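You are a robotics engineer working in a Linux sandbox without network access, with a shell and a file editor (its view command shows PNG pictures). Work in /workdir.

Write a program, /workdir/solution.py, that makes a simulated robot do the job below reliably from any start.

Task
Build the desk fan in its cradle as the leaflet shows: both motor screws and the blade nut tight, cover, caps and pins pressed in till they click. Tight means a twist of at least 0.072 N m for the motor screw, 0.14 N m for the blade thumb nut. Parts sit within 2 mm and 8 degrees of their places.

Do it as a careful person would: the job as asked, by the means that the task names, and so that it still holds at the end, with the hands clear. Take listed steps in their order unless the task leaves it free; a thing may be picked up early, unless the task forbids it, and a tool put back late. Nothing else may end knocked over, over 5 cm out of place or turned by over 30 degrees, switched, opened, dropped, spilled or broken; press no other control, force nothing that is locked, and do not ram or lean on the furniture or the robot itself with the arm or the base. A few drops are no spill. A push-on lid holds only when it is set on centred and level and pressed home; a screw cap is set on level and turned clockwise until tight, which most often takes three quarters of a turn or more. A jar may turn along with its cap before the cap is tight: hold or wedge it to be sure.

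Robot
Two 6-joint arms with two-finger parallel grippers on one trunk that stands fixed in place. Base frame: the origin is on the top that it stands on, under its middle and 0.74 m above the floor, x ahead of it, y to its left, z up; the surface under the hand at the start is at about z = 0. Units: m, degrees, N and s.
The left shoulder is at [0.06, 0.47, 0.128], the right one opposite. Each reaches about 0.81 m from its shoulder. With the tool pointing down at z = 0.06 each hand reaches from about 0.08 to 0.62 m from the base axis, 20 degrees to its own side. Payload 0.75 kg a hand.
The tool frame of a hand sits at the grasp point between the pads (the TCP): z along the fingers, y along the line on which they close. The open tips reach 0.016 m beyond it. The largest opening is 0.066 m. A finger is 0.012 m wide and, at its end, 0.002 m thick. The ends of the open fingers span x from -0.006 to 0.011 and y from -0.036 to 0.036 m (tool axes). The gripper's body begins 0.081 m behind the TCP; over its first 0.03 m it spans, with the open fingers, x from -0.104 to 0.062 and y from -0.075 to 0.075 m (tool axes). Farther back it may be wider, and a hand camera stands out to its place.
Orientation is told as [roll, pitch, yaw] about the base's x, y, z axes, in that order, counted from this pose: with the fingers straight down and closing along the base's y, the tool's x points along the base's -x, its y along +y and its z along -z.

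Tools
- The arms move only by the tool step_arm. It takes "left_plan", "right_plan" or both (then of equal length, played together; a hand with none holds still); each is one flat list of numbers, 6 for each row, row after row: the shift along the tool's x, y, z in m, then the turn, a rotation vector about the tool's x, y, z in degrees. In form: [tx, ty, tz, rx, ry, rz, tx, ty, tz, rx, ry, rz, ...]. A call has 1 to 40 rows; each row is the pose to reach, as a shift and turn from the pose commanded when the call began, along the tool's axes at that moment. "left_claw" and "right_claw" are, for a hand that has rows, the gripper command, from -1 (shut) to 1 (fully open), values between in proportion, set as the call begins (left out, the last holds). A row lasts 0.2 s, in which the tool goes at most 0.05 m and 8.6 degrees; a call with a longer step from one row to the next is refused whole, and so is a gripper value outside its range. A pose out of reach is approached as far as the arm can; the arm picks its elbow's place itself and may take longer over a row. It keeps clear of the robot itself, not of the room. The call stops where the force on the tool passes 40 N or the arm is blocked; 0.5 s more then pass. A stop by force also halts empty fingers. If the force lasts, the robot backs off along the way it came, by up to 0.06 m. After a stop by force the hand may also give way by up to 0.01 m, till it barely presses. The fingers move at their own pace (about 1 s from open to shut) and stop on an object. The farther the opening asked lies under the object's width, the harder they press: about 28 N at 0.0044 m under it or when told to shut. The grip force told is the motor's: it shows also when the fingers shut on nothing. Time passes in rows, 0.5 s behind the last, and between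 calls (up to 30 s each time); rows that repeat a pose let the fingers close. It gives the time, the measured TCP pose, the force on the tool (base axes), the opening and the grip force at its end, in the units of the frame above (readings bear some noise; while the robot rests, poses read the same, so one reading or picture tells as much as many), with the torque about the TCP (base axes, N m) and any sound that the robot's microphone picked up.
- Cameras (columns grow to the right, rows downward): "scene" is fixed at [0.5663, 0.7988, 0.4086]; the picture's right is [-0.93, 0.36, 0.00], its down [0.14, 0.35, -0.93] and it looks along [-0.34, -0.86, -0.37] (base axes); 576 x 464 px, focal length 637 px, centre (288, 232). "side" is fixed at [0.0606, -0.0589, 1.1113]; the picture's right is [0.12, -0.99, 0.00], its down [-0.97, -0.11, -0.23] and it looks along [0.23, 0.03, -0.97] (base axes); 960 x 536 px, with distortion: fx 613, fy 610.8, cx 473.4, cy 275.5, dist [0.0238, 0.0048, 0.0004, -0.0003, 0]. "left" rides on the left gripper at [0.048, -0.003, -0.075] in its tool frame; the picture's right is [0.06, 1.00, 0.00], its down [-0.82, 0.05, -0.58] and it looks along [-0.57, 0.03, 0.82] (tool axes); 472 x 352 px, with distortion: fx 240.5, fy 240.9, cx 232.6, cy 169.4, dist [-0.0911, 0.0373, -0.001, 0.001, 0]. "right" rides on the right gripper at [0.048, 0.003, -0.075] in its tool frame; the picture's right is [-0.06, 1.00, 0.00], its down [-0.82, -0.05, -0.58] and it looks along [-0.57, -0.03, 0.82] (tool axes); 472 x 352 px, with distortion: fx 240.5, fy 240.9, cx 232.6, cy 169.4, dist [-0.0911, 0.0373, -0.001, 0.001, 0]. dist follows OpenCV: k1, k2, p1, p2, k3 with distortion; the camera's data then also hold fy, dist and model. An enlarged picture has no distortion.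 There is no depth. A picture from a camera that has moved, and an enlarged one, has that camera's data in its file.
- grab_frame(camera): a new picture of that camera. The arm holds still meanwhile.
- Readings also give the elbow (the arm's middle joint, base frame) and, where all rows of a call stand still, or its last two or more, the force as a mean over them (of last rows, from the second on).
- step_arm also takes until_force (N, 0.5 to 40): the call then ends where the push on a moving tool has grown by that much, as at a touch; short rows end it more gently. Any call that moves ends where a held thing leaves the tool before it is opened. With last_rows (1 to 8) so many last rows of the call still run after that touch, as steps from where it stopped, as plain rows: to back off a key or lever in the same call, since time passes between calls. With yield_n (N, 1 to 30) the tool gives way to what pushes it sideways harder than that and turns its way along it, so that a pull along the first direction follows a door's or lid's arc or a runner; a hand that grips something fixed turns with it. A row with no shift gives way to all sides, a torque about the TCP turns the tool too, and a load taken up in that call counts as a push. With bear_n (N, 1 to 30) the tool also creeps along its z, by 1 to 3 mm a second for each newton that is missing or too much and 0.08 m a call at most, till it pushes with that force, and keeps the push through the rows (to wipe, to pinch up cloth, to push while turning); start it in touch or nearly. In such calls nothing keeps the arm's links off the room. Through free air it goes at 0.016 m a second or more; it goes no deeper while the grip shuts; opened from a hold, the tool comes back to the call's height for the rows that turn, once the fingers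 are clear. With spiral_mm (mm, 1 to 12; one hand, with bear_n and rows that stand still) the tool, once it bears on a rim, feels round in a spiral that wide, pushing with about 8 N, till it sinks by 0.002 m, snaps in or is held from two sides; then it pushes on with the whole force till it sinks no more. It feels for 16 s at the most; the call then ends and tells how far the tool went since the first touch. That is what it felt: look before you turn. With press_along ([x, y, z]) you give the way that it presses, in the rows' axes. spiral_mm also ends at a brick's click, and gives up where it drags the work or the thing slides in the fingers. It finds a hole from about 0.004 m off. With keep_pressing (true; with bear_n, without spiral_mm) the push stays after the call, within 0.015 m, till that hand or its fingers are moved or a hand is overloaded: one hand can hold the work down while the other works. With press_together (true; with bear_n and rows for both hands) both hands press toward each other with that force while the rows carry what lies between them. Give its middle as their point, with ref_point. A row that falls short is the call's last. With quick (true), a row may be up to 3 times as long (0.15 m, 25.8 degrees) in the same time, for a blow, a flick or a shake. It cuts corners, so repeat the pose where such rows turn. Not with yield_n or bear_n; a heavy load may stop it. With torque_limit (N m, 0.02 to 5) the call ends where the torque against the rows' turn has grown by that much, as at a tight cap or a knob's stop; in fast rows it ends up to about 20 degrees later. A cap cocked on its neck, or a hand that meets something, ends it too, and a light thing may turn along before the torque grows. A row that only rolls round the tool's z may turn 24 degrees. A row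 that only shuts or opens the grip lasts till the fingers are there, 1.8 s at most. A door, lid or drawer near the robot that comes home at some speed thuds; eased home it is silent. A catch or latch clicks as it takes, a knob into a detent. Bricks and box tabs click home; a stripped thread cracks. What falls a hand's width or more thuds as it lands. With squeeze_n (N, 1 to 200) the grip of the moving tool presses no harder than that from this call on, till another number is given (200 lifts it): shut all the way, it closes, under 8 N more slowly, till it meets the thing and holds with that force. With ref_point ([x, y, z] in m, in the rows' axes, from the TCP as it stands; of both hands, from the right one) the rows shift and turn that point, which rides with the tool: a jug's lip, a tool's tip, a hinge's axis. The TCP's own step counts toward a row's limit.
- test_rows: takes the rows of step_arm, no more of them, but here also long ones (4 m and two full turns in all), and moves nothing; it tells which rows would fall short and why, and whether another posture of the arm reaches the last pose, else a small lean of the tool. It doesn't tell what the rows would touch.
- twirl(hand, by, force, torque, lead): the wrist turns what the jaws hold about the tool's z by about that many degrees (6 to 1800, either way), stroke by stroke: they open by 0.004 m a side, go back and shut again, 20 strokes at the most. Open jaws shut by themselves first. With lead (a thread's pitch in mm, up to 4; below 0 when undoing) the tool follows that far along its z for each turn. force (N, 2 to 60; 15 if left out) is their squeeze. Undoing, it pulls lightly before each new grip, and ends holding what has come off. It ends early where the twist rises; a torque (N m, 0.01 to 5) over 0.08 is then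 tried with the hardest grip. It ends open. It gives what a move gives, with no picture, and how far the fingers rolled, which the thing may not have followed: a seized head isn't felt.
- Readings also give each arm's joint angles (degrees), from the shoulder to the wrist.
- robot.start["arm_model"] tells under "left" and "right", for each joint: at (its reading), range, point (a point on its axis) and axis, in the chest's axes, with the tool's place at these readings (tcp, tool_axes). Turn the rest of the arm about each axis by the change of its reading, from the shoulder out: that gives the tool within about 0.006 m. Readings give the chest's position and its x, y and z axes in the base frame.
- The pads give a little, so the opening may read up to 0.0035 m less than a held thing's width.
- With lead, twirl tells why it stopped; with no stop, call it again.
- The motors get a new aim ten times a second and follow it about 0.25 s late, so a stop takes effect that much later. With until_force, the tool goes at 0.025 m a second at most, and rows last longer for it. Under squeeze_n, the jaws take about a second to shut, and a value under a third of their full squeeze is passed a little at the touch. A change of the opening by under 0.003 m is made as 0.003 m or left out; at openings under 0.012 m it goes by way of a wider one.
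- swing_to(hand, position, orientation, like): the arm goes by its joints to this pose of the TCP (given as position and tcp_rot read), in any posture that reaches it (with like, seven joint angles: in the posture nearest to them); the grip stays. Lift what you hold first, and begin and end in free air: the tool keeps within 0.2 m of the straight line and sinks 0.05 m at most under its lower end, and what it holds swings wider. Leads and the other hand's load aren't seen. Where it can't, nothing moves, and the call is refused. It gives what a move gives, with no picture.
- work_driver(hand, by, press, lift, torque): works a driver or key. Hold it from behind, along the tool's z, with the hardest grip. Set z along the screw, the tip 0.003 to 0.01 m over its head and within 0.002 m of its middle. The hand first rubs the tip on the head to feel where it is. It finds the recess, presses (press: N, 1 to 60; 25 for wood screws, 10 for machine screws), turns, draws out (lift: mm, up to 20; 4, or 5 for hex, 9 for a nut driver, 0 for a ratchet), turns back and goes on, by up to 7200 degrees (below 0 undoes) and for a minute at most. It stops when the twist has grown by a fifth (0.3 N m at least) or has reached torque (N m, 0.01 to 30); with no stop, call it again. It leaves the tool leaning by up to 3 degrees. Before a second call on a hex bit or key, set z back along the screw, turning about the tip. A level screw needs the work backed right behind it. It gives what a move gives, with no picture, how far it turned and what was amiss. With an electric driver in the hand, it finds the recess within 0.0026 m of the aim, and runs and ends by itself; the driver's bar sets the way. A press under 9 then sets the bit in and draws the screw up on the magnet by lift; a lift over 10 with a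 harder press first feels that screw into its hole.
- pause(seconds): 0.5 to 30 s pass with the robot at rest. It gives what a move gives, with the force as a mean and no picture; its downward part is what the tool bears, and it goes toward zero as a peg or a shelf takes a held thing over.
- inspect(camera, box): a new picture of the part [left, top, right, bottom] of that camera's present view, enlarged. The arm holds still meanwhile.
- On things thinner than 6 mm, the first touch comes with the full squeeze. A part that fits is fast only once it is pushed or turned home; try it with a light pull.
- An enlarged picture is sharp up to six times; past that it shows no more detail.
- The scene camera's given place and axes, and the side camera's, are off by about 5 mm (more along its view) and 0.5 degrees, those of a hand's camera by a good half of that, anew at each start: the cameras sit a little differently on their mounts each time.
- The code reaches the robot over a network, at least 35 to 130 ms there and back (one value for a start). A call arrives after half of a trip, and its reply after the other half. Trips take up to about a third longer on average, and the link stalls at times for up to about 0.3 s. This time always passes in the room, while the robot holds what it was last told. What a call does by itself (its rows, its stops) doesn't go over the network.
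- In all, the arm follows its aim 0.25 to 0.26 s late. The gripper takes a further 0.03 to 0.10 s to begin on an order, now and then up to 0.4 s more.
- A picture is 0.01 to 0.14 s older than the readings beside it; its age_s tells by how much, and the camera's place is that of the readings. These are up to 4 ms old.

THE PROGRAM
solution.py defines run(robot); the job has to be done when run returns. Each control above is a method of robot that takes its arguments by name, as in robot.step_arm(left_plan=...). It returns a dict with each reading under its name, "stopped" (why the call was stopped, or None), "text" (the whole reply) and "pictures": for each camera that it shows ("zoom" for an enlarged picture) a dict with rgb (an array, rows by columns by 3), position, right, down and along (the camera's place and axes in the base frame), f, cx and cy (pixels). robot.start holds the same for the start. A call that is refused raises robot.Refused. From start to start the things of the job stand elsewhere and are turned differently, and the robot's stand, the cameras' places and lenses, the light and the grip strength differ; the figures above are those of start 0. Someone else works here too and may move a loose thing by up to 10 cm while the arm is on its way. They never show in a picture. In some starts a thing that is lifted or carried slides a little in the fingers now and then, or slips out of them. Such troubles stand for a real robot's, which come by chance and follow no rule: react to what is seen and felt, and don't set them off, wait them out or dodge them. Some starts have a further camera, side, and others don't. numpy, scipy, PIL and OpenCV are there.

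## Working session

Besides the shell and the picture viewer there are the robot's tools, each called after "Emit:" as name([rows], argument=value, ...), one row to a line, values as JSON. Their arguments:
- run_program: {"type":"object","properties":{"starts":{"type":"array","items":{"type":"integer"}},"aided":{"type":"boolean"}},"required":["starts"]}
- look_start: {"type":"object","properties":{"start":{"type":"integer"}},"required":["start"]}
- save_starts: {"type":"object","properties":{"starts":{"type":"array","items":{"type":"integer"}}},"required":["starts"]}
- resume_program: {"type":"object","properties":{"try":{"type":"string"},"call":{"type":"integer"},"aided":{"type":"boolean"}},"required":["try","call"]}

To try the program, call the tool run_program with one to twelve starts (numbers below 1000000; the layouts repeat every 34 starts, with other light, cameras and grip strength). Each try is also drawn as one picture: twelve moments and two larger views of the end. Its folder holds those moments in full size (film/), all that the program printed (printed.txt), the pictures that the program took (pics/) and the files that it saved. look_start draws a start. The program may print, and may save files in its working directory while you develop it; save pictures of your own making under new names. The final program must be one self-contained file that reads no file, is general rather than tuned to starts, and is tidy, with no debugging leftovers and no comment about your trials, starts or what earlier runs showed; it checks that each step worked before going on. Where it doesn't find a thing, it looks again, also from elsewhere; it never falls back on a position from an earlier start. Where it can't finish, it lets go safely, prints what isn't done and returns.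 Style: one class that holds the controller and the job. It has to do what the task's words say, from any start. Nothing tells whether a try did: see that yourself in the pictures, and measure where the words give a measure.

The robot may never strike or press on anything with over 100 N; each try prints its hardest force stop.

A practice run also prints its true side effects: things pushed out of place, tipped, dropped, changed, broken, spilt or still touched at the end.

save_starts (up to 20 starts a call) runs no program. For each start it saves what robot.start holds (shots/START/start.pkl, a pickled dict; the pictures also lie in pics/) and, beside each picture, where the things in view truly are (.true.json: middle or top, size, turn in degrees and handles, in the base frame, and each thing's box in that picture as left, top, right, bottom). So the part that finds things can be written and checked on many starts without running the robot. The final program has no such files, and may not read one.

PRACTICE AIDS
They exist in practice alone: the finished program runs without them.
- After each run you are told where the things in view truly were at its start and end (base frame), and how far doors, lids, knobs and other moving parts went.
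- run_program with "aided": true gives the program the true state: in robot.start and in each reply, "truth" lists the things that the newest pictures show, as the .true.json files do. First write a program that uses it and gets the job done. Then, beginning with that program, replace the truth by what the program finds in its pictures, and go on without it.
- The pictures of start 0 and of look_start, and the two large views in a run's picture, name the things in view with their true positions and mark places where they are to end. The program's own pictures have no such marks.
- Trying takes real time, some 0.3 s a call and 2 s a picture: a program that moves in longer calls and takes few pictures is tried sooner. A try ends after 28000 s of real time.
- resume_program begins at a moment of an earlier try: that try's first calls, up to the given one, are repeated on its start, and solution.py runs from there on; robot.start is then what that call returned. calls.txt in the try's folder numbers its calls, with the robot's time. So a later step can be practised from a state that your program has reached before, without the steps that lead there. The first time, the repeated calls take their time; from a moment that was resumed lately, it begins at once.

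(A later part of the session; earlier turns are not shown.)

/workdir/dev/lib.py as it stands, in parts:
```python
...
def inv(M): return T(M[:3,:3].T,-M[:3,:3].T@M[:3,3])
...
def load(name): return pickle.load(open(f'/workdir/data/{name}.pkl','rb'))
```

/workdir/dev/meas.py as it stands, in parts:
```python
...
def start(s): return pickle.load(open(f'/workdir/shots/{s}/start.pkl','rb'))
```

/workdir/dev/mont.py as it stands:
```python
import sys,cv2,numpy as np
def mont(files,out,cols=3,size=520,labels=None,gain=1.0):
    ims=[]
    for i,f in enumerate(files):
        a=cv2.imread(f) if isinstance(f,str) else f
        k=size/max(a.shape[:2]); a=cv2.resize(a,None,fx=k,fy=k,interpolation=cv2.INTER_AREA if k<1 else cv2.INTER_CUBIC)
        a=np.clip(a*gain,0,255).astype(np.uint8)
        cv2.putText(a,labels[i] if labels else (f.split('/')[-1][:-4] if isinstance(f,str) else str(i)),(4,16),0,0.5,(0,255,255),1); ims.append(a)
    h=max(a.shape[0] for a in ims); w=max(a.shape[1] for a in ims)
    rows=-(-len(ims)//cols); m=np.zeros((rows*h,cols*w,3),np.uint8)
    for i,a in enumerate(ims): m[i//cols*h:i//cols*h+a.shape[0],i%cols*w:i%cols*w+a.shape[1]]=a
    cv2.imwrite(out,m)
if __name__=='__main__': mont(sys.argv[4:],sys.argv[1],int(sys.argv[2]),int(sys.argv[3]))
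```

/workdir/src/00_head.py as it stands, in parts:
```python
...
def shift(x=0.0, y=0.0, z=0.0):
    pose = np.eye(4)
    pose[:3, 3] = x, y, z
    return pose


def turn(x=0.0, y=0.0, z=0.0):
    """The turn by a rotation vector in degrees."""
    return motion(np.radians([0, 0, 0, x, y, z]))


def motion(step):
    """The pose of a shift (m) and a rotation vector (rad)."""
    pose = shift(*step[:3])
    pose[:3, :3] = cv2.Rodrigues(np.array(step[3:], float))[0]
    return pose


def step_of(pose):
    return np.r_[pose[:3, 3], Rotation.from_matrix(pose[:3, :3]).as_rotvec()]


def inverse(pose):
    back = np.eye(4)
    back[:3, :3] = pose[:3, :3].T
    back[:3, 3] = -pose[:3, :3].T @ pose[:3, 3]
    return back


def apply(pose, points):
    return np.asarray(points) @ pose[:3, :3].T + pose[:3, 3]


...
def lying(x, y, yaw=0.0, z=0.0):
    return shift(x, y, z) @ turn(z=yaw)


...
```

View /workdir/start0/pics/000_side.png

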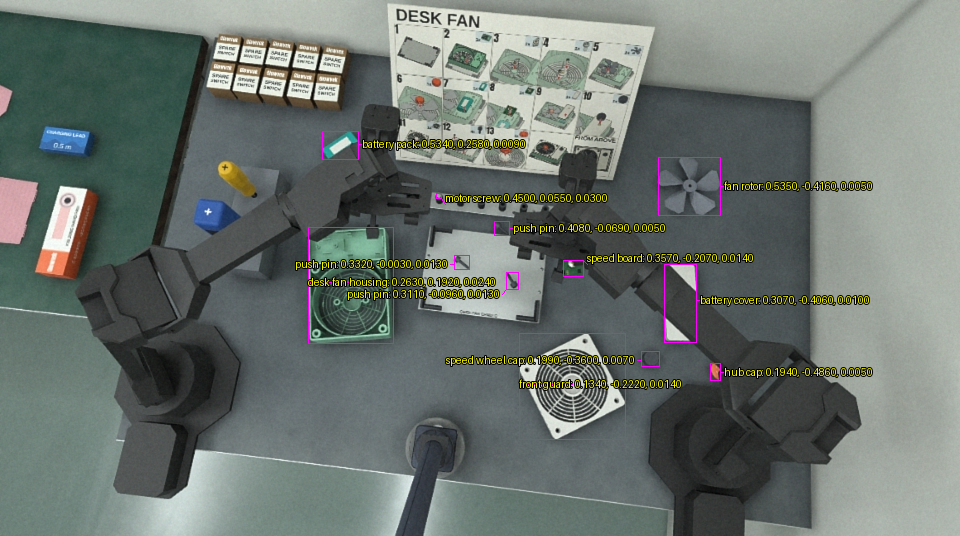

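View /workdir/data/leaf.png

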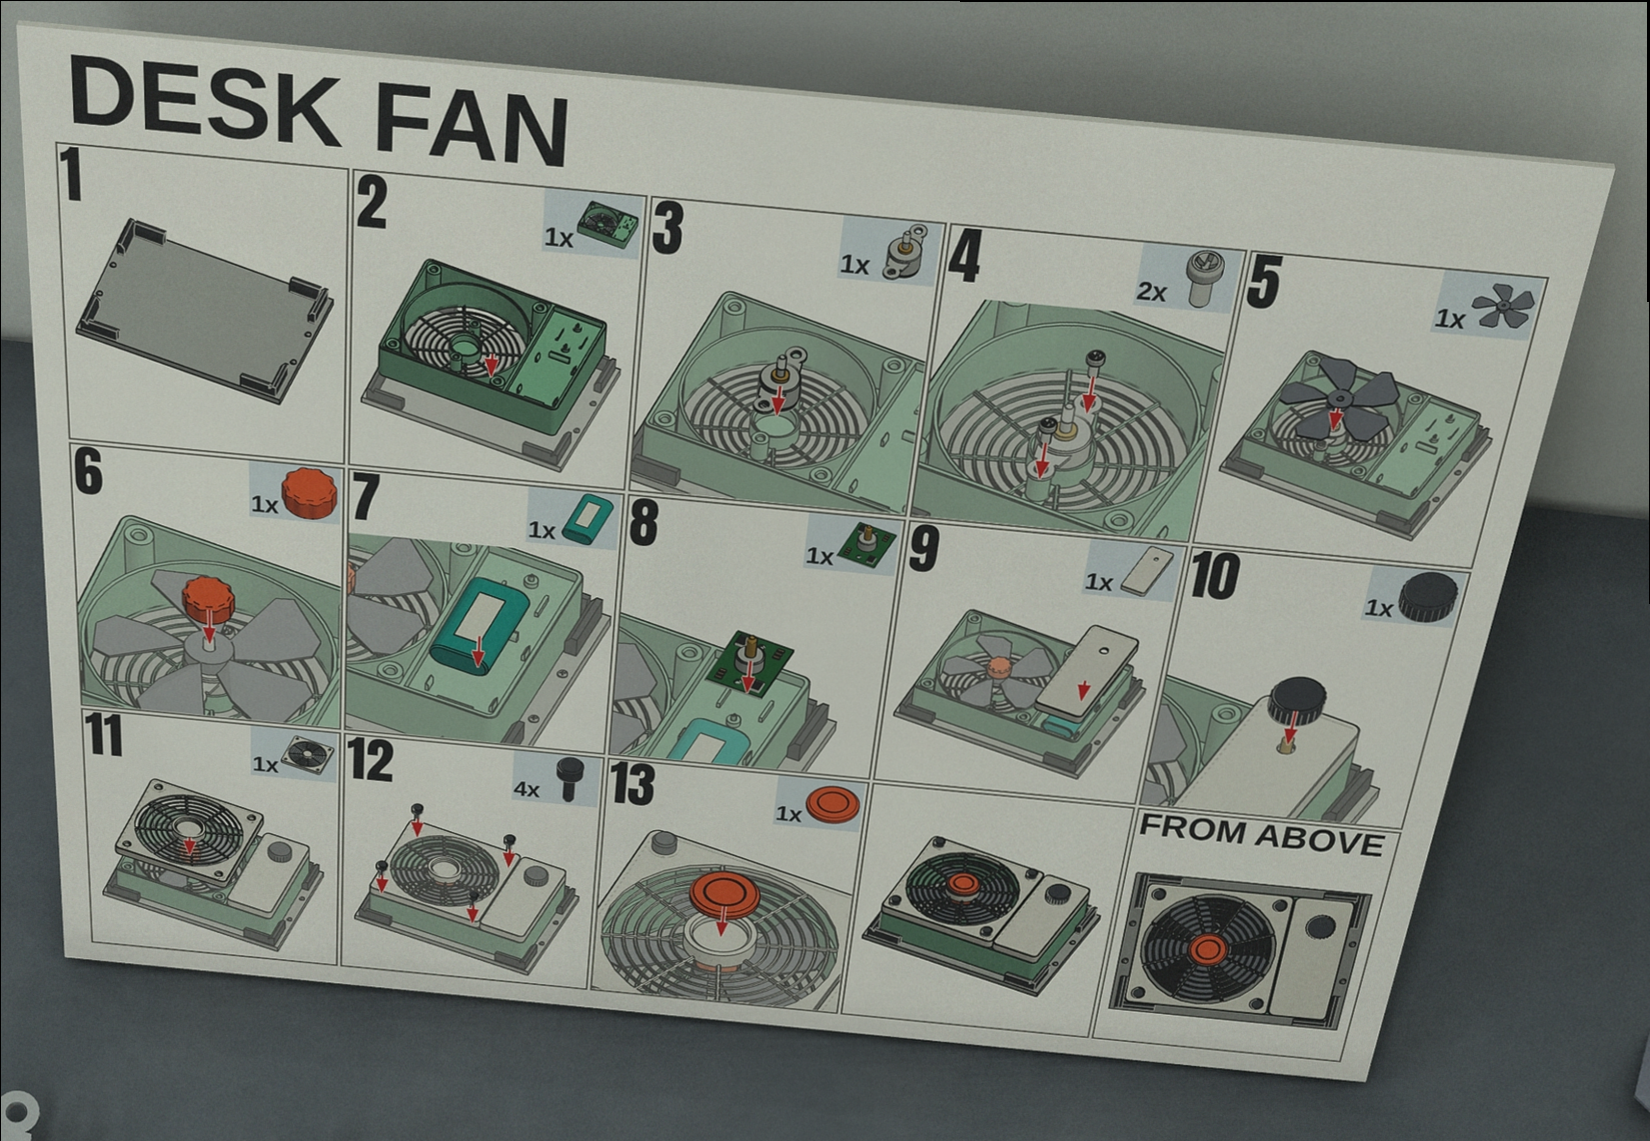

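```bash
cd /workdir; python -c "
import pickle,numpy as np
L=pickle.load(open('data/calfit0.pkl','rb'))
print(len(L)); print(L[0])
s=pickle.load(open('shots/0/start.pkl','rb'))
print(s.keys()); print(s['arm_model'])
"; cat shots/0/pics/000_side.true.json | head -c 5000
```

```text
60
{'h': 'left', 'tool': array([[-0.99857367, -0.02439767, -0.04749091,  0.29772785],
       [ 0.00983726,  0.79018529, -0.61278906,  0.07225715],
       [ 0.05247724, -0.6123822 , -0.78881822,  0.19767937],
       [ 0.        ,  0.        ,  0.        ,  1.        ]]), 'X': array([[-0.99981298,  0.01684418,  0.00950187, -0.02722303],
       [ 0.00835789,  0.81941005, -0.57314685,  0.01578223],
       [-0.01744012, -0.57296025, -0.81939758,  0.2262482 ],
       [ 0.        ,  0.        ,  0.        ,  1.        ]]), 'grip': array([[ 2.37011336e+08,  3.19474050e+07,  7.09640330e+07,
        -8.19486582e+04, -5.11930508e+06, -1.47760154e+06],
       [ 3.19474050e+07,  1.88863665e+08, -5.62035675e+07,
        -4.98269373e+05,  1.26537111e+05,  5.01483281e+06],
       [ 7.09640330e+07, -5.62035675e+07,  9.42648724e+07,
        -2.55434884e+06, -4.90962254e+06, -4.45884525e+04],
       [-8.19486582e+04, -4.98269373e+05, -2.55434884e+06,
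         6.73959607e+05, -7.03067497e+04, -3.66542882e+05],
       [-5.11930508e+06,  1.26537111e+05, -4.90962254e+06,
        -7.03067497e+04,  7.24982284e+05,  2.88254974e+05],
       [-1.47760154e+06,  5.01483281e+06, -4.45884525e+04,
        -3.66542882e+05,  2.88254974e+05,  2.78249625e+06]]), 'share': np.float64(0.8389961800380059), 'count': np.float64(573.873387145996), 'r': {'left_position': [0.2972, 0.0728, 0.1973], 'left_tcp_rot': [-37.7, 2.9, -0.6], 'left_contact_force': [1.9, 0.0, 3.6], 'left_wrist_torque': [0.21, 0.06, -0.2], 'left_width': 0.066, 'left_finger_force': 0.1, 'left_joint angles': [48.1, 3.5, 0.0, 99.8, 33.5, 53.7, 33.7], 'left_elbow': [0.1122, 0.4121, 0.4239], "left joints allow a turn about the tool's z of": [210.0, -140.0]}, 'cmd': array([[-0.9979653 , -0.03572605, -0.0528102 ,  0.29527997],
       [ 0.00379341,  0.79353617, -0.60851126,  0.07039704],
       [ 0.06364651, -0.60747345, -0.79178604,  0.19035938],
       [ 0.        ,  0.        ,  0.        ,  1.        ]]), 'Cc': array([ 0.3175, -0.045 ,  0.006 ])}
dict_keys(['stopped', 'text', 'clock', 'left_position', 'left_tcp_rot', 'left_contact_force', 'left_wrist_torque', 'left_width', 'left_finger_force', 'left_joint angles', 'left_elbow', 'right_position', 'right_tcp_rot', 'right_contact_force', 'right_wrist_torque', 'right_width', 'right_finger_force', 'right_joint angles', 'right_elbow', 'chest position', 'chest axes', 'pictures', 'arm_model'])
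{'left': {'at': [52.42, 19.7, 0.0, 59.2, -0.01, 102.0, 52.12], 'range': [[-175.0, 175.0], [-104.0, 70.0], [0.0, 0.0], [2.0, 178.0], [-175.0, 175.0], [-105.0, 126.0], [-175.0, 175.0]], 'point': [[0.06, 0.47, -0.048], [0.06, 0.47, 0.0], [0.06, 0.47, 0.0], [0.1559, 0.3454, 0.2624], [0.2756, 0.1899, 0.3009], [0.3354, 0.1121, 0.3201], [0.3344, 0.1134, 0.2154]], 'axis': [[0.0, 0.0, -1.0], [0.7925, 0.6099, 0.0], [0.0, 0.0, 0.0], [0.7925, 0.6099, 0.0], [-0.5985, 0.7776, -0.1925], [0.7924, 0.6099, 0.0002], [0.0095, -0.0126, 0.9999]], 'slides': [False, False, False, False, False, False, False], 'tcp': [0.3336, 0.1146, 0.1204], 'tool_axes': [[-1.0, 0.0043, 0.0087], [0.0044, 0.9999, 0.0125], [-0.0087, 0.0126, -0.9999]]}, 'right': {'at': [50.66, 9.15, 0.0, 80.59, 0.1, 90.98, 50.29], 'range': [[-175.0, 175.0], [-104.0, 70.0], [0.0, 0.0], [2.0, 178.0], [-175.0, 175.0], [-105.0, 126.0], [-175.0, 175.0]], 'point': [[0.06, -0.47, -0.048], [0.06, -0.47, 0.0], [0.06, -0.47, 0.0], [0.1275, -0.3876, 0.2867], [0.2543, -0.233, 0.2876], [0.3177, -0.1556, 0.2881], [0.3167, -0.1565, 0.1834]], 'axis': [[0.0, 0.0, 1.0], [-0.7734, 0.634, 0.0], [0.0, 0.0, 0.0], [-0.7734, 0.634, 0.0], [0.634, 0.7733, 0.0045], [-0.7734, 0.634, 0.0017], [-0.0093, -0.0086, -0.9999]], 'slides': [False, False, False, False, False, False, False], 'tcp': [0.3159, -0.1574, 0.0884], 'tool_axes': [[-0.9999, -0.0055, 0.0086], [-0.0056, 0.9999, -0.0086], [-0.0085, -0.0086, -0.9999]]}}
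{"time_s": 0.0, "things": [{"name": "desk fan housing", "centre": [0.263, 0.192, 0.024], "size": [0.14, 0.198, 0.047], "yaw": 101.0, "tilt": 0, "foot_top_z": [0.0, 0.047], "box": [308, 227, 393, 343]}, {"name": "eared motor", "centre": [0.438, 0.16, 0.023], "size": [0.066, 0.028, 0.046], "yaw": -11.0, "tilt": 0, "foot_top_z": [0.0, 0.046]}, {"name": "fan rotor", "centre": [0.535, -0.416, 0.005], "size": [0.117, 0.121, 0.01], "yaw": 44.0, "tilt": 0, "foot_top_z": [0.0, 0.01], "box": [658, 157, 720, 215]}, {"name": "battery pack", "centre": [0.534, 0.258, 0.009], "size": [0.066, 0.037, 0.018], "yaw": 134.0, "tilt": 0, "foot_top_z": [0.0, 0.018], "box": [322, 131, 358, 159]}, {"name": "speed board", "centre": [0.357, -0.207, 0.014], "size": [0.044, 0.034, 0.028], "yaw": 14.0, "tilt": 0, "foot_top_z": [0.0, 0.028], "box": [563, 260, 583, 276]}, {"name": "front guard", "centre": [0.134, -0.222, 0.014], "size": [0.14, 0.14, 0.028], "yaw": 123.0, "tilt": 0, "foot_top_z": [0.0, 0.028], "box": [519, 333, 625, 439]}, {"name": "motor screw", "centre": [0.45, 0.055, 0.03], "size": [0.009, 0.009, 0.017], "yaw": 0.0, "tilt": 0, "foot_top_z": [0.021, 0.038], "box": [436, 193, 441, 198]}, {"name": "motor screw", "centre": [0.45, 0.015, 0.03], "size": [0.009, 0.009, 0.017], "yaw": 0.0, "tilt": 0, "foot_top_z": [0.021, 0.038]}, {"name": "push pin", "centre": [0.408, -0.069, 0.005], "size": [0.013, 0.013, 0.032], "yaw": 146.0, "tilt": 80, "foot_top_z": [-0.004, 0.014], "box": [494, 221, 509, 235]}, {"name": "push pin", "centre": [0.311, -0.096, 0.013], "size": [0.013, 0.013, 0.032], "yaw": -54.0, "tilt": 80, "foot_top_z": [0.004, 0.022], "box": [506, 272, 518, 289]}, {"name": "push pin", "centre": [0.332, -0.003, 0.013], "size": [0.013, 0.013, 0.032], "yaw": 149.0, "tilt": 80, "foot_top_z":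 [0.004, 0.022], "box": [454, 255, 469, 269]}, {"name": "push pin", "centre": [0.439, -0.101, 0.011], "size": [0.013, 0.013, 0.032], "yaw": -13.0, "tilt": 80, "foot_top_z": [0.002, 0.02]}, {"name": "blade thumb nut", "centre": [0.415, 0.104, 0.007], "size": [0.026, 0.025, 0.014], "yaw": -22.0, "tilt": 0, "foot_top_z": [0.0, 0.014]}, {"name": "battery cover", "centre": [0.307, -0.406, 0.01], "size": [0.14, 0.057, 0.019], "yaw": 6.0, "tilt": 0, "foot_top_z": [0.0, 0.019], "box": [664, 264, 696, 342]}, {"name": "speed wheel cap", "centre": [0.199, -0.36, 0.007], "size": [0.028, 0.026, 0.013], "yaw": 158.0, "tilt": 0, "foot_top_z": [0.0, 0.013], "box": [641, 351, 659, 366]}, {"name": "hub cap", "centre": [0.194, -0.486, 0.005], "size": [0.038, 0.037, 0.011], "yaw": 43.0, "tilt": 0, "foot_top_z": [0.0, 0.011], "box": [710, 363, 720, 380]}]}
```

```bash
mkdir -p /workdir/exp; cp /tmp/t1.py /tmp/t2.py /tmp/t3.py /workdir/exp/; cd /workdir; cat > exp/cal1.py <<'E'
import sys; sys.path.insert(0,'/workdir/dev')
from off import *
from scipy.optimize import least_squares
def frames(h,q):
    s=-1 if h=='left' else 1
    q=np.array(q,float)
    F0=shift(.06,-s*.47,.128)@turn(z=s*q[0]); F1=F0@turn(y=q[1]); F2=F1@shift(.06,0,.3)@turn(y=q[2]-90)
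    F3=F2@shift(.2)@turn(x=s*q[3]); F4=F3@shift(.1)@turn(y=q[4]); F5=F4@shift(.07)@turn(x=s*q[5])
    T=F5@shift(.1297)@np.array([[0,0,1,0],[0,1,0,0],[-1,0,0,0],[0,0,0,1.]])
    ax=np.array([s*F0[:3,2],F1[:3,1],F2[:3,1],s*F3[:3,0],F4[:3,1],s*F5[:3,0]]); pt=np.array([F[:3,3] for F in(F0,F1,F2,F3,F4,F5)])
    return [F0,F1,F2,F3,F4,F5],T,ax,pt
MASS=[(0.8,(0,0,0)),(0.79,(0.02,0,0.23)),(0.32,(0.105,0,0)),(0.41,(0.05,0,0)),(0.115,(0.047,0,0.01)),(0.6,(0.045,0,0.02))]
def grav(h,q):
    F,T,ax,pt=frames(h,q); c=np.array([apply(f,m[1]) for f,m in zip(F,MASS)]); w=np.array([[0,0,-9.81*m[0]] for m in MASS])
    return np.array([ax[i]@np.cross(c[i:]-pt[i],w[i:]).sum(0) for i in range(6)])
def data(S):
    L=pickle.load(open(f'/workdir/data/calfit{S}.pkl','rb'))
    prev={}
    for o in L:
        o['q']=np.delete(o['r'][o['h']+'_joint angles'],2); o['g']=grav(o['h'],o['q']); o['dq']=o['q']-prev.get(o['h'],o['q']); prev[o['h']]=o['q']
    return [o for o in L if o['share']>.65]
def resid(x,L,names,Cc):
    P=dict(zip(names,x)); g=lambda k:P.get(k,0.); out=[]; raw=[]
    C=lying(Cc[0]+g('cx')*MM,Cc[1]+g('cy')*MM,g('cw'),g('cz')*MM)
    for o in L:
        h=o['h'][0]; e=np.array([g(f'{h}o{i}')+g(f'{h}k{i}')*o['g'][i]+g(f'k{i}')*o['g'][i]+(g(f'{h}b{i}')+g(f'b{i}'))*np.tanh(o['g'][i]/(g(f'w{i}')+.02))+(g(f'{h}d{i}')+g(f'd{i}'))*np.sign(o['dq'][i])+g(f'{h}s{i}')*o['q'][i]/100 for i in range(6)])
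        T0=frames(o['h'],o['q'])[1]; T1=frames(o['h'],o['q']+e)[1]
        base=motion(np.array([g(f'{h}B{i}') for i in range(6)])*np.r_[[MM]*3,[np.pi/180]*3])
        M=motion(np.array([g(f'{h}m{i}') for i in range(6)])*np.r_[[MM]*3,[np.pi/180]*3])
        T=base@T1@inverse(T0)@o['tool']@M
        d=step_of(inverse(o['X'])@inverse(T)@C)
        cov=np.linalg.inv(o['grip'])*4+np.diag(np.r_[[.3e-3]*3,[.002]*3]**2)
        out.append(np.linalg.solve(np.linalg.cholesky(cov),d)); E=step_of(inverse(T)@C@inverse(o['X'])); raw.append(np.r_[E[:3]*1e3,np.degrees(E[3:])])
    resid.raw=np.array(raw)
    return np.r_[np.concatenate(out),x/10]
def run(S,names,show=True):
    L=data(S); r=least_squares(resid,np.zeros(len(names)),args=(L,names,L[0]['Cc']),loss='soft_l1',f_scale=2)
    resid(r.x,L,names,L[0]['Cc']); print(S,len(L),'rms',np.sqrt((resid.raw**2).mean(0)),'cost',round(r.cost))
    if show: print('   ',' '.join(f'{k}={v:.2f}' for k,v in zip(names,r.x)))
    return L,r
if __name__=='__main__':
    base=['cx','cy','cw']+[f'{h}m{i}' for h in'lr' for i in range(5)]+[f'{h}o{i}' for h in'lr' for i in range(6)]
    for S in(0,3):
        run(S,base,0)
        run(S,base+[f'k{i}' for i in range(1,6)])
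        run(S,base+[f'k{i}' for i in range(1,6)]+[f'b{i}' for i in range(2,6)]+[f'd{i}' for i in range(6)])
E
time python exp/cal1.py
```

```text
0 59 rms [0.606 0.636 0.374 0.163 0.154 0.069] cost 63
0 59 rms [0.597 0.657 0.348 0.166 0.154 0.069] cost 61
    cx=5.91 cy=6.13 cw=0.71 lm0=0.31 lm1=-1.27 lm2=-4.41 lm3=0.07 lm4=-0.25 rm0=3.53 rm1=-0.39 rm2=-2.83 rm3=0.25 rm4=-0.02 lo0=0.67 lo1=0.22 lo2=0.04 lo3=-4.31 lo4=-0.15 lo5=2.00 ro0=0.31 ro1=0.16 ro2=-0.17 ro3=0.86 ro4=-2.75 ro5=1.86 k1=-0.02 k2=-0.01 k3=-0.13 k4=-0.14 k5=0.23
0 59 rms [0.594 0.655 0.347 0.165 0.154 0.07 ] cost 60
    cx=5.85 cy=6.11 cw=0.71 lm0=0.31 lm1=-1.26 lm2=-4.42 lm3=0.07 lm4=-0.25 rm0=3.55 rm1=-0.40 rm2=-2.86 rm3=0.25 rm4=-0.01 lo0=0.68 lo1=0.21 lo2=0.10 lo3=-4.31 lo4=-0.15 lo5=2.00 ro0=0.31 ro1=0.15 ro2=-0.11 ro3=0.86 ro4=-2.75 ro5=1.86 k1=-0.02 k2=-0.02 k3=-0.13 k4=-0.11 k5=0.39 b2=0.00 b3=-0.01 b4=-0.01 b5=-0.00 d0=-0.00 d1=-0.01 d2=-0.01 d3=-0.01 d4=-0.01 d5=-0.01
3 58 rms [0.739 1.132 1.752 0.57  0.425 0.21 ] cost 503
3 58 rms [0.729 1.11  1.753 0.588 0.435 0.212] cost 494
    cx=-5.20 cy=1.55 cw=0.06 lm0=-0.05 lm1=1.29 lm2=0.69 lm3=-0.09 lm4=-0.11 rm0=-1.26 rm1=1.62 rm2=0.18 rm3=-0.23 rm4=0.11 lo0=0.98 lo1=0.75 lo2=-0.35 lo3=-3.45 lo4=1.85 lo5=-0.28 ro0=0.36 ro1=0.71 ro2=-0.63 ro3=-1.33 ro4=2.01 ro5=-1.50 k1=-0.02 k2=-0.06 k3=-0.20 k4=0.16 k5=1.04
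3 58 rms [0.707 1.112 1.704 0.596 0.422 0.21 ] cost 469
    cx=-5.55 cy=2.02 cw=0.12 lm0=-0.13 lm1=1.33 lm2=0.68 lm3=-0.09 lm4=-0.10 rm0=-1.24 rm1=1.60 rm2=0.27 rm3=-0.24 rm4=0.13 lo0=1.03 lo1=0.68 lo2=0.12 lo3=-3.45 lo4=1.89 lo5=-0.17 ro0=0.41 ro1=0.73 ro2=-0.32 ro3=-1.30 ro4=2.01 ro5=-1.51 k1=-0.02 k2=-0.09 k3=0.03 k4=0.40 k5=1.84 b2=-0.21 b3=-0.08 b4=-0.05 b5=-0.06 d0=0.01 d1=-0.00 d2=-0.02 d3=-0.00 d4=-0.03 d5=-0.08
real	1m9.337s
user	1m19.139s
sys	0m0.060s
```

```bash
cd /workdir; cat > exp/cal2.py <<'E'
import sys; sys.path.insert(0,'/workdir/dev'); sys.path.insert(0,'/workdir/exp')
from cal1 import *
U=np.r_[[MM]*3,[np.pi/180]*3]
def solve(L,extra=(),sig={}):
    names=['cx','cy','cw','cz']+[f'{h}{k}{i}' for h in'lr' for k in 'om' for i in range(6)]+list(extra)
    s=np.array([sig.get(n,{'c':20,'o':3,'m':3 if n[-1] in'012' else .4,'k':1,'B':2 if n[-1] in '012' else .5,'L':2,'s':1,'b':.5,'d':.5}[n[0] if n[0]=='c' else n[1]]) for n in names]); x=np.zeros(len(names)); ix={n:i for i,n in enumerate(names)}
    wts=np.ones(len(L))
    for it in range(12):
        g=lambda k:x[ix[k]] if k in ix else 0.
        C=lying(L[0]['Cc'][0]+g('cx')*MM,L[0]['Cc'][1]+g('cy')*MM,g('cw'),g('cz')*MM); H=np.diag(1/s**2); b=-x/s**2; raw=[]; chi=[]
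        for n,o in enumerate(L):
            h=o['h'][0]; f={'o':np.ones(6),'k':o['g'],'s':o['q']/100,'b':np.tanh(o['g']/.03),'d':np.sign(o['dq'])}
            e=sum(np.array([g(f'{h}{k}{i}') for i in range(6)])*v for k,v in f.items())
            T0=frames(o['h'],o['q'])[1]; F,T1,ax,pt=frames(o['h'],o['q']+e)
            links=np.array([F[1][:3,2],F[2][:3,0],F[5][:3,0],F[1][:3,0],F[1][:3,1],F[2][:3,2]])
            T=shift(*(np.array([g(f'{h}L{i}') for i in range(6)])@links*MM))@T1@inverse(T0)@o['tool']@motion(np.array([g(f'{h}m{i}') for i in range(6)])*U)
            S0=shift(*pt[0]); T=S0@motion(np.array([g(f'{h}B{i}') for i in range(6)])*U)@inverse(S0)@T
            Y=T@o['X']; d=step_of(inverse(Y)@C); R=Y[:3,:3].T; p=Y[:3,3]
            rotc=lambda a,c:np.r_[R@np.cross(a,p-c),R@a]*np.pi/180
            trc=lambda a:np.r_[R@a*MM,0,0,0]
            J=np.zeros((6,len(names))); I=np.eye(3)
            for nm,i in ix.items():
                if nm[0]=='c': J[:,i]=-(rotc(I[2],p) if nm=='cw' else trc(I['xyz'.index(nm[1])])); continue
                if nm[0]!=h: continue
                k=int(nm[2])
                if nm[1] in f: J[:,i]=rotc(ax[k],pt[k])*f[nm[1]][k]
                elif nm[1]=='m': J[:,i]=trc(T[:3,k]) if k<3 else rotc(T[:3,k-3],T[:3,3])
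                elif nm[1]=='B': J[:,i]=trc(I[k]) if k<3 else rotc(I[k-3],pt[0])
                elif nm[1]=='L': J[:,i]=trc(links[k])
            W=np.linalg.inv(np.linalg.inv(o['grip'])*2+np.diag(np.r_[[.2e-3]*3,[.001]*3]**2)); c=d@W@d; chi.append(c); w=1/(1+c/15) if it>1 else 1
            H+=w*J.T@W@J; b+=w*J.T@W@d; E=step_of(inverse(T)@C@inverse(o['X'])); raw.append(E/U)
        x=x+np.linalg.solve(H,b)
    sd=np.sqrt(np.diag(np.linalg.inv(H))); raw=np.array(raw); chi=np.array(chi)
    return names,x,sd,raw,chi
if __name__=='__main__':
  for S in(0,3,4,17):
    L=data(S); n,x,sd,raw,chi=solve(L); print(S,'chi',np.round(chi).astype(int)); print('  ',' '.join(f'{a}={b:.2f}({c:.2f})' for a,b,c in zip(n,x,sd)))
    print('  med raw',np.median(abs(raw),0),'cost',np.log1p(chi/15).sum())
    for k in 'kBLsbd':
        ex=[f'{h}{k}{i}' for h in'lr' for i in range(6)]; n,x,sd,raw,chi=solve(L,ex); print('  ',k,round(np.log1p(chi/15).sum(),1),' '.join(f'{a}={b:.2f}({c:.2f})' for a,b,c in list(zip(n,x,sd))[-12:] if abs(b)>2*c))
E
time python exp/cal2.py
```

```text
0 chi [11  9  1  3  3  9  5  8  3  7  4  1  2  3  1  7  3 10  4  2 17  2 11  6  7  1  4  4  2  4  3  4  2  3  4  3  4  4  4  2  7  7  8  9  8  7  4  3  4  4  7  9  7
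  3  5  3  3  6  6]
   cx=5.47(0.24) cy=6.14(0.17) cw=0.69(0.05) cz=-0.98(0.38) lo0=0.71(0.03) lo1=0.04(0.05) lo2=0.17(0.06) lo3=-4.31(0.02) lo4=-0.25(0.05) lo5=2.03(0.40) lm0=0.22(0.11) lm1=-1.30(0.12) lm2=-3.76(0.24) lm3=0.06(0.03) lm4=-0.25(0.03) lm5=0.00(0.39) ro0=0.35(0.03) ro1=0.01(0.05) ro2=-0.06(0.06) ro3=0.86(0.02) ro4=-2.84(0.04) ro5=1.86(0.40) rm0=3.48(0.12) rm1=-0.35(0.13) rm2=-2.25(0.25) rm3=0.24(0.03) rm4=-0.02(0.03) rm5=0.06(0.39)
  med raw [0.363 0.286 0.279 0.064 0.113 0.031] cost 16.44989525556362
   k 15.2 rk1=-0.02(0.01)
   B 14.7 lB3=0.32(0.14) lB4=0.19(0.09)
   L 15.1 
   s 14.4 ls1=-0.38(0.12) ls2=-0.28(0.12) ls4=-0.38(0.14) rs1=-0.43(0.15) rs2=-0.28(0.12)
   b 16.2 
   d 15.8 ld1=-0.02(0.01)
3 chi [  11   16    7   13    9   21   20  161   10   59    6   46    5    4    4    5   55   74   39    8    5   17   27   35   13   16   14   25   27    2   22
    6    5    5    3   12    4 5778   18   30    8   20  324   16    7 2664   61    3    7   17    5   27    8    7   49    2    2    5]
   cx=-8.36(0.37) cy=0.45(0.22) cw=0.10(0.06) cz=0.27(0.38) lo0=1.34(0.04) lo1=0.62(0.06) lo2=-0.49(0.05) lo3=-3.52(0.02) lo4=1.90(0.04) lo5=0.11(0.40) lm0=-0.27(0.16) lm1=1.77(0.17) lm2=-0.15(0.36) lm3=0.08(0.04) lm4=-0.02(0.04) lm5=0.05(0.40) ro0=0.59(0.05) ro1=0.09(0.06) ro2=-0.19(0.06) ro3=-1.29(0.02) ro4=1.84(0.04) ro5=-1.21(0.40) rm0=-1.24(0.10) rm1=1.77(0.11) rm2=-0.06(0.24) rm3=-0.23(0.03) rm4=0.10(0.03) rm5=-0.12(0.40)
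  med raw [0.42  0.405 0.441 0.093 0.12  0.081] cost 52.594681491268986
   k 48.0 lk1=-0.06(0.01) lk4=0.28(0.13) lk5=2.18(0.46)
   B 44.3 lB3=0.96(0.14)
   L 49.9 lL1=2.12(0.40) rL5=-0.67(0.33)
   s 46.4 ls1=-0.77(0.18) ls2=-0.28(0.12) ls4=-0.37(0.11) ls5=-0.22(0.04) rs0=-0.52(0.16) rs1=-0.44(0.15)
   b 50.3 lb5=0.16(0.03) rb3=-0.04(0.02)
   d 49.5 ld2=-0.03(0.01) ld4=-0.03(0.01) ld5=-0.12(0.02) rd5=-0.05(0.02)
4 chi [16 41 17 15 11 16  9 11 11 11 22 20 15 14  4 12 48  5  5 10 16  2 12 19 22  5 31 32  4 21  6  5 17  7  9  5  3 17 16  3  7 10  9  8  3 13  8 11 16 10  7  7  9
  3  6  7 14  9  4  4]
   cx=-2.15(0.25) cy=-3.01(0.17) cw=-0.31(0.04) cz=-1.00(0.36) lo0=0.86(0.03) lo1=0.20(0.06) lo2=-0.01(0.05) lo3=-0.92(0.02) lo4=-1.33(0.04) lo5=3.48(0.40) lm0=-1.33(0.11) lm1=-2.39(0.11) lm2=1.82(0.19) lm3=0.01(0.03) lm4=0.05(0.03) lm5=-0.07(0.40) ro0=0.80(0.03) ro1=0.70(0.05) ro2=-0.63(0.06) ro3=-3.15(0.02) ro4=1.84(0.04) ro5=0.43(0.40) rm0=-4.11(0.12) rm1=3.25(0.14) rm2=0.87(0.25) rm3=0.10(0.03) rm4=0.24(0.03) rm5=0.01(0.39)
  med raw [0.706 0.785 0.32  0.209 0.19  0.091] cost 33.00544350743177
   k 26.4 lk1=-0.02(0.01) lk2=0.24(0.04) rk1=-0.05(0.01) rk4=0.34(0.12)
   B 14.5 lB4=-0.54(0.07) rB3=-0.54(0.13)
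   L 24.7 lL4=-2.18(0.31) rL1=1.61(0.31) rL4=1.16(0.37)
   s 25.7 ls1=-0.59(0.13) ls2=-0.44(0.08) ls4=-0.35(0.09) rs0=-0.51(0.15) rs1=-0.75(0.15)
   b 31.0 lb4=0.05(0.01) rb3=0.04(0.01) rb4=0.11(0.05)
   d 32.0 rd1=-0.05(0.02)
17 chi [  6   5   2   6  17   1   2   3   3   4  11  21   3   3   9   5   7 509  15   7   2   3   5  13   4   6   3   8   6   7  11   6   4   6  20 212   4  10   2
   2   6   4  10   7   6   3  13  10  14   5   1   3  16   9   5   4   4   2   4   7]
   cx=2.34(0.28) cy=2.07(0.18) cw=0.34(0.04) cz=0.72(0.39) lo0=-1.52(0.03) lo1=-0.39(0.05) lo2=0.33(0.06) lo3=2.55(0.02) lo4=0.45(0.05) lo5=-1.47(0.40) lm0=-0.46(0.12) lm1=0.52(0.13) lm2=6.15(0.23) lm3=-0.10(0.03) lm4=0.08(0.03) lm5=0.01(0.39) ro0=-1.30(0.03) ro1=-0.37(0.06) ro2=-0.10(0.07) ro3=4.08(0.02) ro4=-0.49(0.05) ro5=-2.67(0.40) rm0=4.89(0.13) rm1=-2.76(0.13) rm2=-4.40(0.25) rm3=-0.18(0.03) rm4=-0.09(0.03) rm5=-0.05(0.39)
  med raw [0.5   0.518 0.256 0.121 0.098 0.053] cost 26.371681113553752
   k 20.8 lk1=0.04(0.01) rk1=0.04(0.01) rk4=-0.53(0.14)
   B 18.5 lB4=-0.19(0.07)
   L 19.2 lL0=-1.69(0.53) lL1=-1.83(0.30) rL1=-1.23(0.32)
   s 19.5 rs0=0.38(0.15) rs1=0.50(0.14)
   b 25.9 
   d 24.7 rd1=0.03(0.01)
real	0m17.391s
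user	0m17.249s
sys	0m0.112s
```

```bash
cd /workdir; cat > exp/cal3.py <<'E'
import sys; sys.path.insert(0,'/workdir/dev'); sys.path.insert(0,'/workdir/exp')
from cal2 import *
Bs=[f'{h}B{i}' for h in'lr' for i in range(6)]
sig={k:1e-3 for k in('cx','cy','cz','cw','lo0','ro0')}; sig.update({b:10 if b[-1] in '012' else 2 for b in Bs})
for S in(0,3,4,17):
    L=data(S); n,x,sd,raw,chi=solve(L,Bs,sig); print(S,'chi',np.round(chi).astype(int)); print('  ',' '.join(f'{a}={b:.2f}({c:.2f})' for a,b,c in zip(n,x,sd) if c>.002))
    print('  med raw',np.median(abs(raw),0),'cost',np.log1p(chi/15).sum())
    for k in 'kLsbd':
        ex=Bs+[f'{h}{k}{i}' for h in'lr' for i in range(6)]; n,x,sd,raw,chi=solve(L,ex,sig); print('  ',k,round(np.log1p(chi/15).sum(),1),' '.join(f'{a}={b:.2f}({c:.2f})' for a,b,c in list(zip(n,x,sd))[-12:] if abs(b)>2*c))
E
time python exp/cal3.py
```

```text
0 chi [ 7  6  1  4  3  9  7 10  2  7  3  2  3  4  1  4  3  9  3  2 16  2 10  5  7  1  3  4  2  2  4  2  1  4  3  2  3  3  5  1  9  4  4  7  5  5  3  3  5  6  9  7  8
  2  4  3  3  5  3]
   lo1=-0.44(0.19) lo2=0.21(0.07) lo3=-4.32(0.03) lo4=-0.21(0.05) lo5=1.77(0.39) lm0=0.26(0.11) lm1=-1.27(0.12) lm2=-3.57(0.33) lm3=0.06(0.04) lm4=-0.27(0.03) lm5=-0.17(0.38) ro1=0.01(0.16) ro2=0.01(0.06) ro3=0.91(0.02) ro4=-2.89(0.05) ro5=2.02(0.40) rm0=3.46(0.12) rm1=-0.49(0.14) rm2=-2.11(0.31) rm3=0.19(0.03) rm4=-0.02(0.03) rm5=-0.03(0.39) lB0=0.05(0.62) lB1=-3.69(0.41) lB2=0.75(0.59) lB3=0.34(0.15) lB4=0.21(0.09) lB5=-1.32(0.07) rB0=-10.26(0.58) rB1=-3.01(0.42) rB2=1.38(0.53) rB3=-0.09(0.12) rB4=-0.16(0.08) rB5=-0.28(0.08)
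  med raw [0.386 0.31  0.245 0.08  0.094 0.03 ] cost 14.731089662935785
   k 14.1 
   L 12.9 lL0=-1.20(0.51)
   s 13.2 ls1=-0.41(0.13) ls2=-0.25(0.13) rs1=-0.37(0.17) rs2=-0.26(0.12)
   b 14.5 
   d 14.3 ld1=-0.02(0.01)
3 chi [   9   10    2    5    3    4    1  144   11   31   12   36    4    3    7    5   31   27   21   14    4    7   16   22   10   10    4    6   23    2   18
    6    3    4    5   13    2 6189   15   21    6   21  441   19    3 2720   63    3    3   11    2   20    3    5   49    2    2    4]
   lo1=-0.82(0.17) lo2=-0.05(0.06) lo3=-3.57(0.03) lo4=1.96(0.04) lo5=-0.23(0.40) lm0=0.39(0.14) lm1=0.97(0.16) lm2=1.52(0.41) lm3=-0.20(0.04) lm4=-0.22(0.04) lm5=-0.06(0.39) ro1=-0.01(0.14) ro2=-0.05(0.06) ro3=-1.30(0.02) ro4=1.84(0.04) ro5=-1.45(0.40) rm0=-1.15(0.10) rm1=1.69(0.11) rm2=-0.55(0.28) rm3=-0.21(0.03) rm4=0.12(0.03) rm5=-0.10(0.39) lB0=5.08(0.79) lB1=-4.13(0.47) lB2=-0.37(0.70) lB3=1.04(0.14) lB4=-0.02(0.06) lB5=-1.08(0.09) rB0=6.51(0.44) rB1=1.59(0.35) rB2=-0.61(0.47) rB3=0.02(0.10) rB4=0.05(0.08) rB5=0.25(0.06)
  med raw [0.49  0.27  0.336 0.096 0.133 0.067] cost 44.25541598355334
   k 43.3 lk5=1.24(0.45)
   L 43.1 lL0=-1.38(0.67) rL1=-0.72(0.33)
   s 42.7 ls2=-0.32(0.13) ls5=-0.14(0.04)
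   b 43.4 lb5=0.08(0.03)
   d 41.5 ld2=-0.02(0.01) ld4=-0.03(0.01) ld5=-0.09(0.02) rd3=-0.03(0.01)
4 chi [ 4  2  1  3  2  3  0  4  1  1  7  2  5  5  4  2 13  5  4  2  3  2  2  8  7  5 11 11  4  5  7  1  7  1  3  1  1 20  7  3  1  9  6  3  2  2  2  1 11 10  3  4  6
  1  3  4  8  4  1  2]
   lo1=0.50(0.10) lo2=-0.03(0.04) lo3=-0.88(0.02) lo4=-1.27(0.03) lo5=3.23(0.39) lm0=-1.61(0.10) lm1=-2.24(0.09) lm2=0.52(0.20) lm3=-0.03(0.03) lm4=0.20(0.03) lm5=-0.14(0.39) ro1=-0.07(0.18) ro2=-0.46(0.07) ro3=-3.09(0.02) ro4=1.92(0.05) ro5=0.12(0.39) rm0=-4.09(0.11) rm1=2.86(0.13) rm2=0.75(0.32) rm3=0.01(0.03) rm4=0.24(0.03) rm5=0.18(0.39) lB0=-2.90(0.40) lB1=-0.60(0.34) lB2=0.44(0.40) lB3=0.08(0.07) lB4=-0.54(0.07) lB5=-0.30(0.05) rB0=3.57(0.55) rB1=3.65(0.36) rB2=-0.27(0.57) rB3=-0.57(0.14) rB4=0.02(0.09) rB5=0.93(0.07)
  med raw [0.3   0.408 0.204 0.108 0.101 0.053] cost 14.479026582739012
   k 14.0 
   L 13.8 
   s 13.9 
   b 13.6 rb3=0.04(0.01)
   d 14.1 
17 chi [  6   3   4   5   9   1   2   1   3   4   9  10   1   1   3   1   3 550  10   3   1   1   3   6   4   2   2   4   6   3   5   1   0   1   2 227   1   6   4
   1   2   4   7   6   2   2   2   4   4   8   2   3  16   5   2   1   1   6   0   3]
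   lo1=-0.08(0.14) lo2=0.24(0.07) lo3=2.59(0.02) lo4=0.40(0.05) lo5=-0.98(0.39) lm0=-0.71(0.12) lm1=0.24(0.13) lm2=6.46(0.29) lm3=-0.09(0.04) lm4=0.14(0.04) lm5=0.10(0.39) ro1=0.02(0.16) ro2=-0.27(0.07) ro3=4.15(0.03) ro4=-0.62(0.06) ro5=-2.38(0.39) rm0=4.70(0.13) rm1=-2.34(0.13) rm2=-3.70(0.31) rm3=-0.07(0.03) rm4=-0.07(0.03) rm5=-0.11(0.38) lB0=3.33(0.54) lB1=1.69(0.34) lB2=-0.93(0.57) lB3=-0.23(0.12) lB4=-0.21(0.07) lB5=0.77(0.07) rB0=-3.20(0.45) rB1=-3.68(0.34) rB2=0.72(0.59) rB3=0.16(0.13) rB4=-0.00(0.07) rB5=-1.37(0.06)
  med raw [0.426 0.314 0.21  0.077 0.087 0.046] cost 18.465843167654345
   k 18.2 
   L 17.7 
   s 17.9 
   b 18.4 
   d 18.0 
real	0m16.420s
user	0m16.340s
sys	0m0.045s
```

```bash
cd /workdir; cat > exp/fr1.py <<'E'
import sys; sys.path.insert(0,'/workdir/dev'); sys.path.insert(0,'/workdir/exp')
from cal1 import *
def ikn(h,T,q):
    q=np.array(q,float)
    for _ in range(6):
        F,T0,ax,pt=frames(h,q); E=T@inverse(T0); d=np.r_[T[:3,3]-T0[:3,3],step_of(E)[3:]]
        J=np.r_[np.cross(ax,T0[:3,3]-pt).T,ax.T]; q=q+np.degrees(np.linalg.solve(J,d))
    return q
if __name__=='__main__':
  import matplotlib; matplotlib.use('Agg'); import matplotlib.pyplot as plt
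  fig,ax=plt.subplots(4,6,figsize=(18,10))
  for k,S in enumerate((0,3,4,17)):
    L=pickle.load(open(f'/workdir/data/calfit{S}.pkl','rb')); prev={}; dd=[]
    for o in L:
        h=o['h']; qr=np.delete(o['r'][h+'_joint angles'],2); q=ikn(h,o['tool'],qr); qc=ikn(h,o['cmd'],qr); dd.append(q-qr)
        if h in prev:
            T0=prev[h]; D=step_of(inverse(T0)@o['cmd']); qb=ikn(h,T0@motion(D*.9),qr); s=np.sign(qc-qb); g=grav(h,q)
            for i in range(6): ax[k,i].plot(g[i] if i in(1,2,3,4) else q[i],np.clip(q[i]-qc[i],-2,2),('o' if h=='left' else 'x'),color='r' if s[i]>0 else 'b',ms=4)
        prev[h]=o['cmd']
    print(np.mean(dd,0),np.std(dd,0))
  plt.tight_layout(); plt.savefig('/workdir/v/a.png',dpi=80)
E
python exp/fr1.py
```

```text
Traceback (most recent call last):
  File "/workdir/exp/fr1.py", line 10, in <module>
    import matplotlib; matplotlib.use('Agg'); import matplotlib.pyplot as plt
    ^^^^^^^^^^^^^^^^^
ModuleNotFoundError: No module named 'matplotlib'
```

```bash
cd /workdir; cat > dev/plot.py <<'E'
import numpy as np,cv2
COL=[(200,0,0),(0,0,220),(0,150,0),(0,150,220),(160,0,160),(120,120,0),(0,0,0)]
def plot(series,title='',size=(300,220),line=False):
    """series: list of (x,y)"""
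    W,H=size; im=np.full((H,W,3),255,np.uint8)
    X=np.concatenate([np.ravel(s[0]) for s in series]); Y=np.concatenate([np.ravel(s[1]) for s in series])
    x0,x1,y0,y1=X.min(),X.max()+1e-9,Y.min(),Y.max()+1e-9
    f=lambda x,y:(int(38+(x-x0)/(x1-x0)*(W-46)),int(H-16-(y-y0)/(y1-y0)*(H-32)))
    for y in np.linspace(y0,y1,5): cv2.line(im,f(x0,y),f(x1,y),(230,230,230)); cv2.putText(im,'%.3g'%y,(0,f(x0,y)[1]+3),0,.33,(0,0,0))
    for x in np.linspace(x0,x1,4): cv2.putText(im,'%.3g'%x,(f(x,y0)[0]-14,H-3),0,.33,(0,0,0))
    if y0<0<y1: cv2.line(im,f(x0,0),f(x1,0),(150,150,150))
    for k,(x,y) in enumerate(series):
        p=[f(a,b) for a,b in zip(x,y)]
        for a in p: cv2.circle(im,a,2,COL[k%7],-1)
        if line and p: cv2.polylines(im,[np.array(p)],False,COL[k%7])
    cv2.putText(im,title,(40,11),0,.4,(0,0,0)); return im
def grid(ims,cols,out='/workdir/v/a.png'):
    ims=list(ims)
    while len(ims)%cols: ims.append(np.full_like(ims[0],255))
    cv2.imwrite(out,np.vstack([np.hstack(ims[i:i+cols]) for i in range(0,len(ims),cols)]))
E
python - <<'E'
s=open('/workdir/exp/fr1.py').read().split("if __name__")[0]+'''
if __name__=='__main__':
  from plot import *
  ims=[]
  for k,S in enumerate((0,3,4,17)):
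    L=pickle.load(open(f'/workdir/data/calfit{S}.pkl','rb')); prev={}; dd=[]; R=[]
    for o in L:
        h=o['h']; qr=np.delete(o['r'][h+'_joint angles'],2); q=ikn(h,o['tool'],qr); qc=ikn(h,o['cmd'],qr); dd.append(q-qr)
        if h in prev:
            T0=prev[h]; D=step_of(inverse(T0)@o['cmd']); qb=ikn(h,T0@motion(D*.9),qr); s=np.sign(qc-qb); g=grav(h,q)
            R.append((g,np.clip(q-qc,-2,2),s+(h=='left')*.5))
        prev[h]=o['cmd']
    g,e,s=map(np.array,zip(*R))
    for i in range(6): ims.append(plot([(g[s[:,i]==v,i],e[s[:,i]==v,i]) for v in(1,-1,1.5,-.5)],f'S{S} j{i}',(260,200)))
    print(np.mean(dd,0),np.std(dd,0))
  grid(ims,6)
'''
open('/workdir/exp/fr1.py','w').write(s)
E
python exp/fr1.py
```

```text
[-0.039  0.036 -0.075  0.002  0.017  0.012] [0.05  0.112 0.194 0.132 0.176 0.129]
[ 0.049 -0.204  0.3   -0.022 -0.112  0.2  ] [0.086 0.21  0.371 0.207 0.359 0.152]
[ 0.021 -0.19   0.275 -0.043 -0.142  0.09 ] [0.144 0.193 0.327 0.178 0.228 0.234]
[-0.018 -0.046  0.052  0.021 -0.01   0.037] [0.061 0.087 0.171 0.13  0.146 0.108]
```

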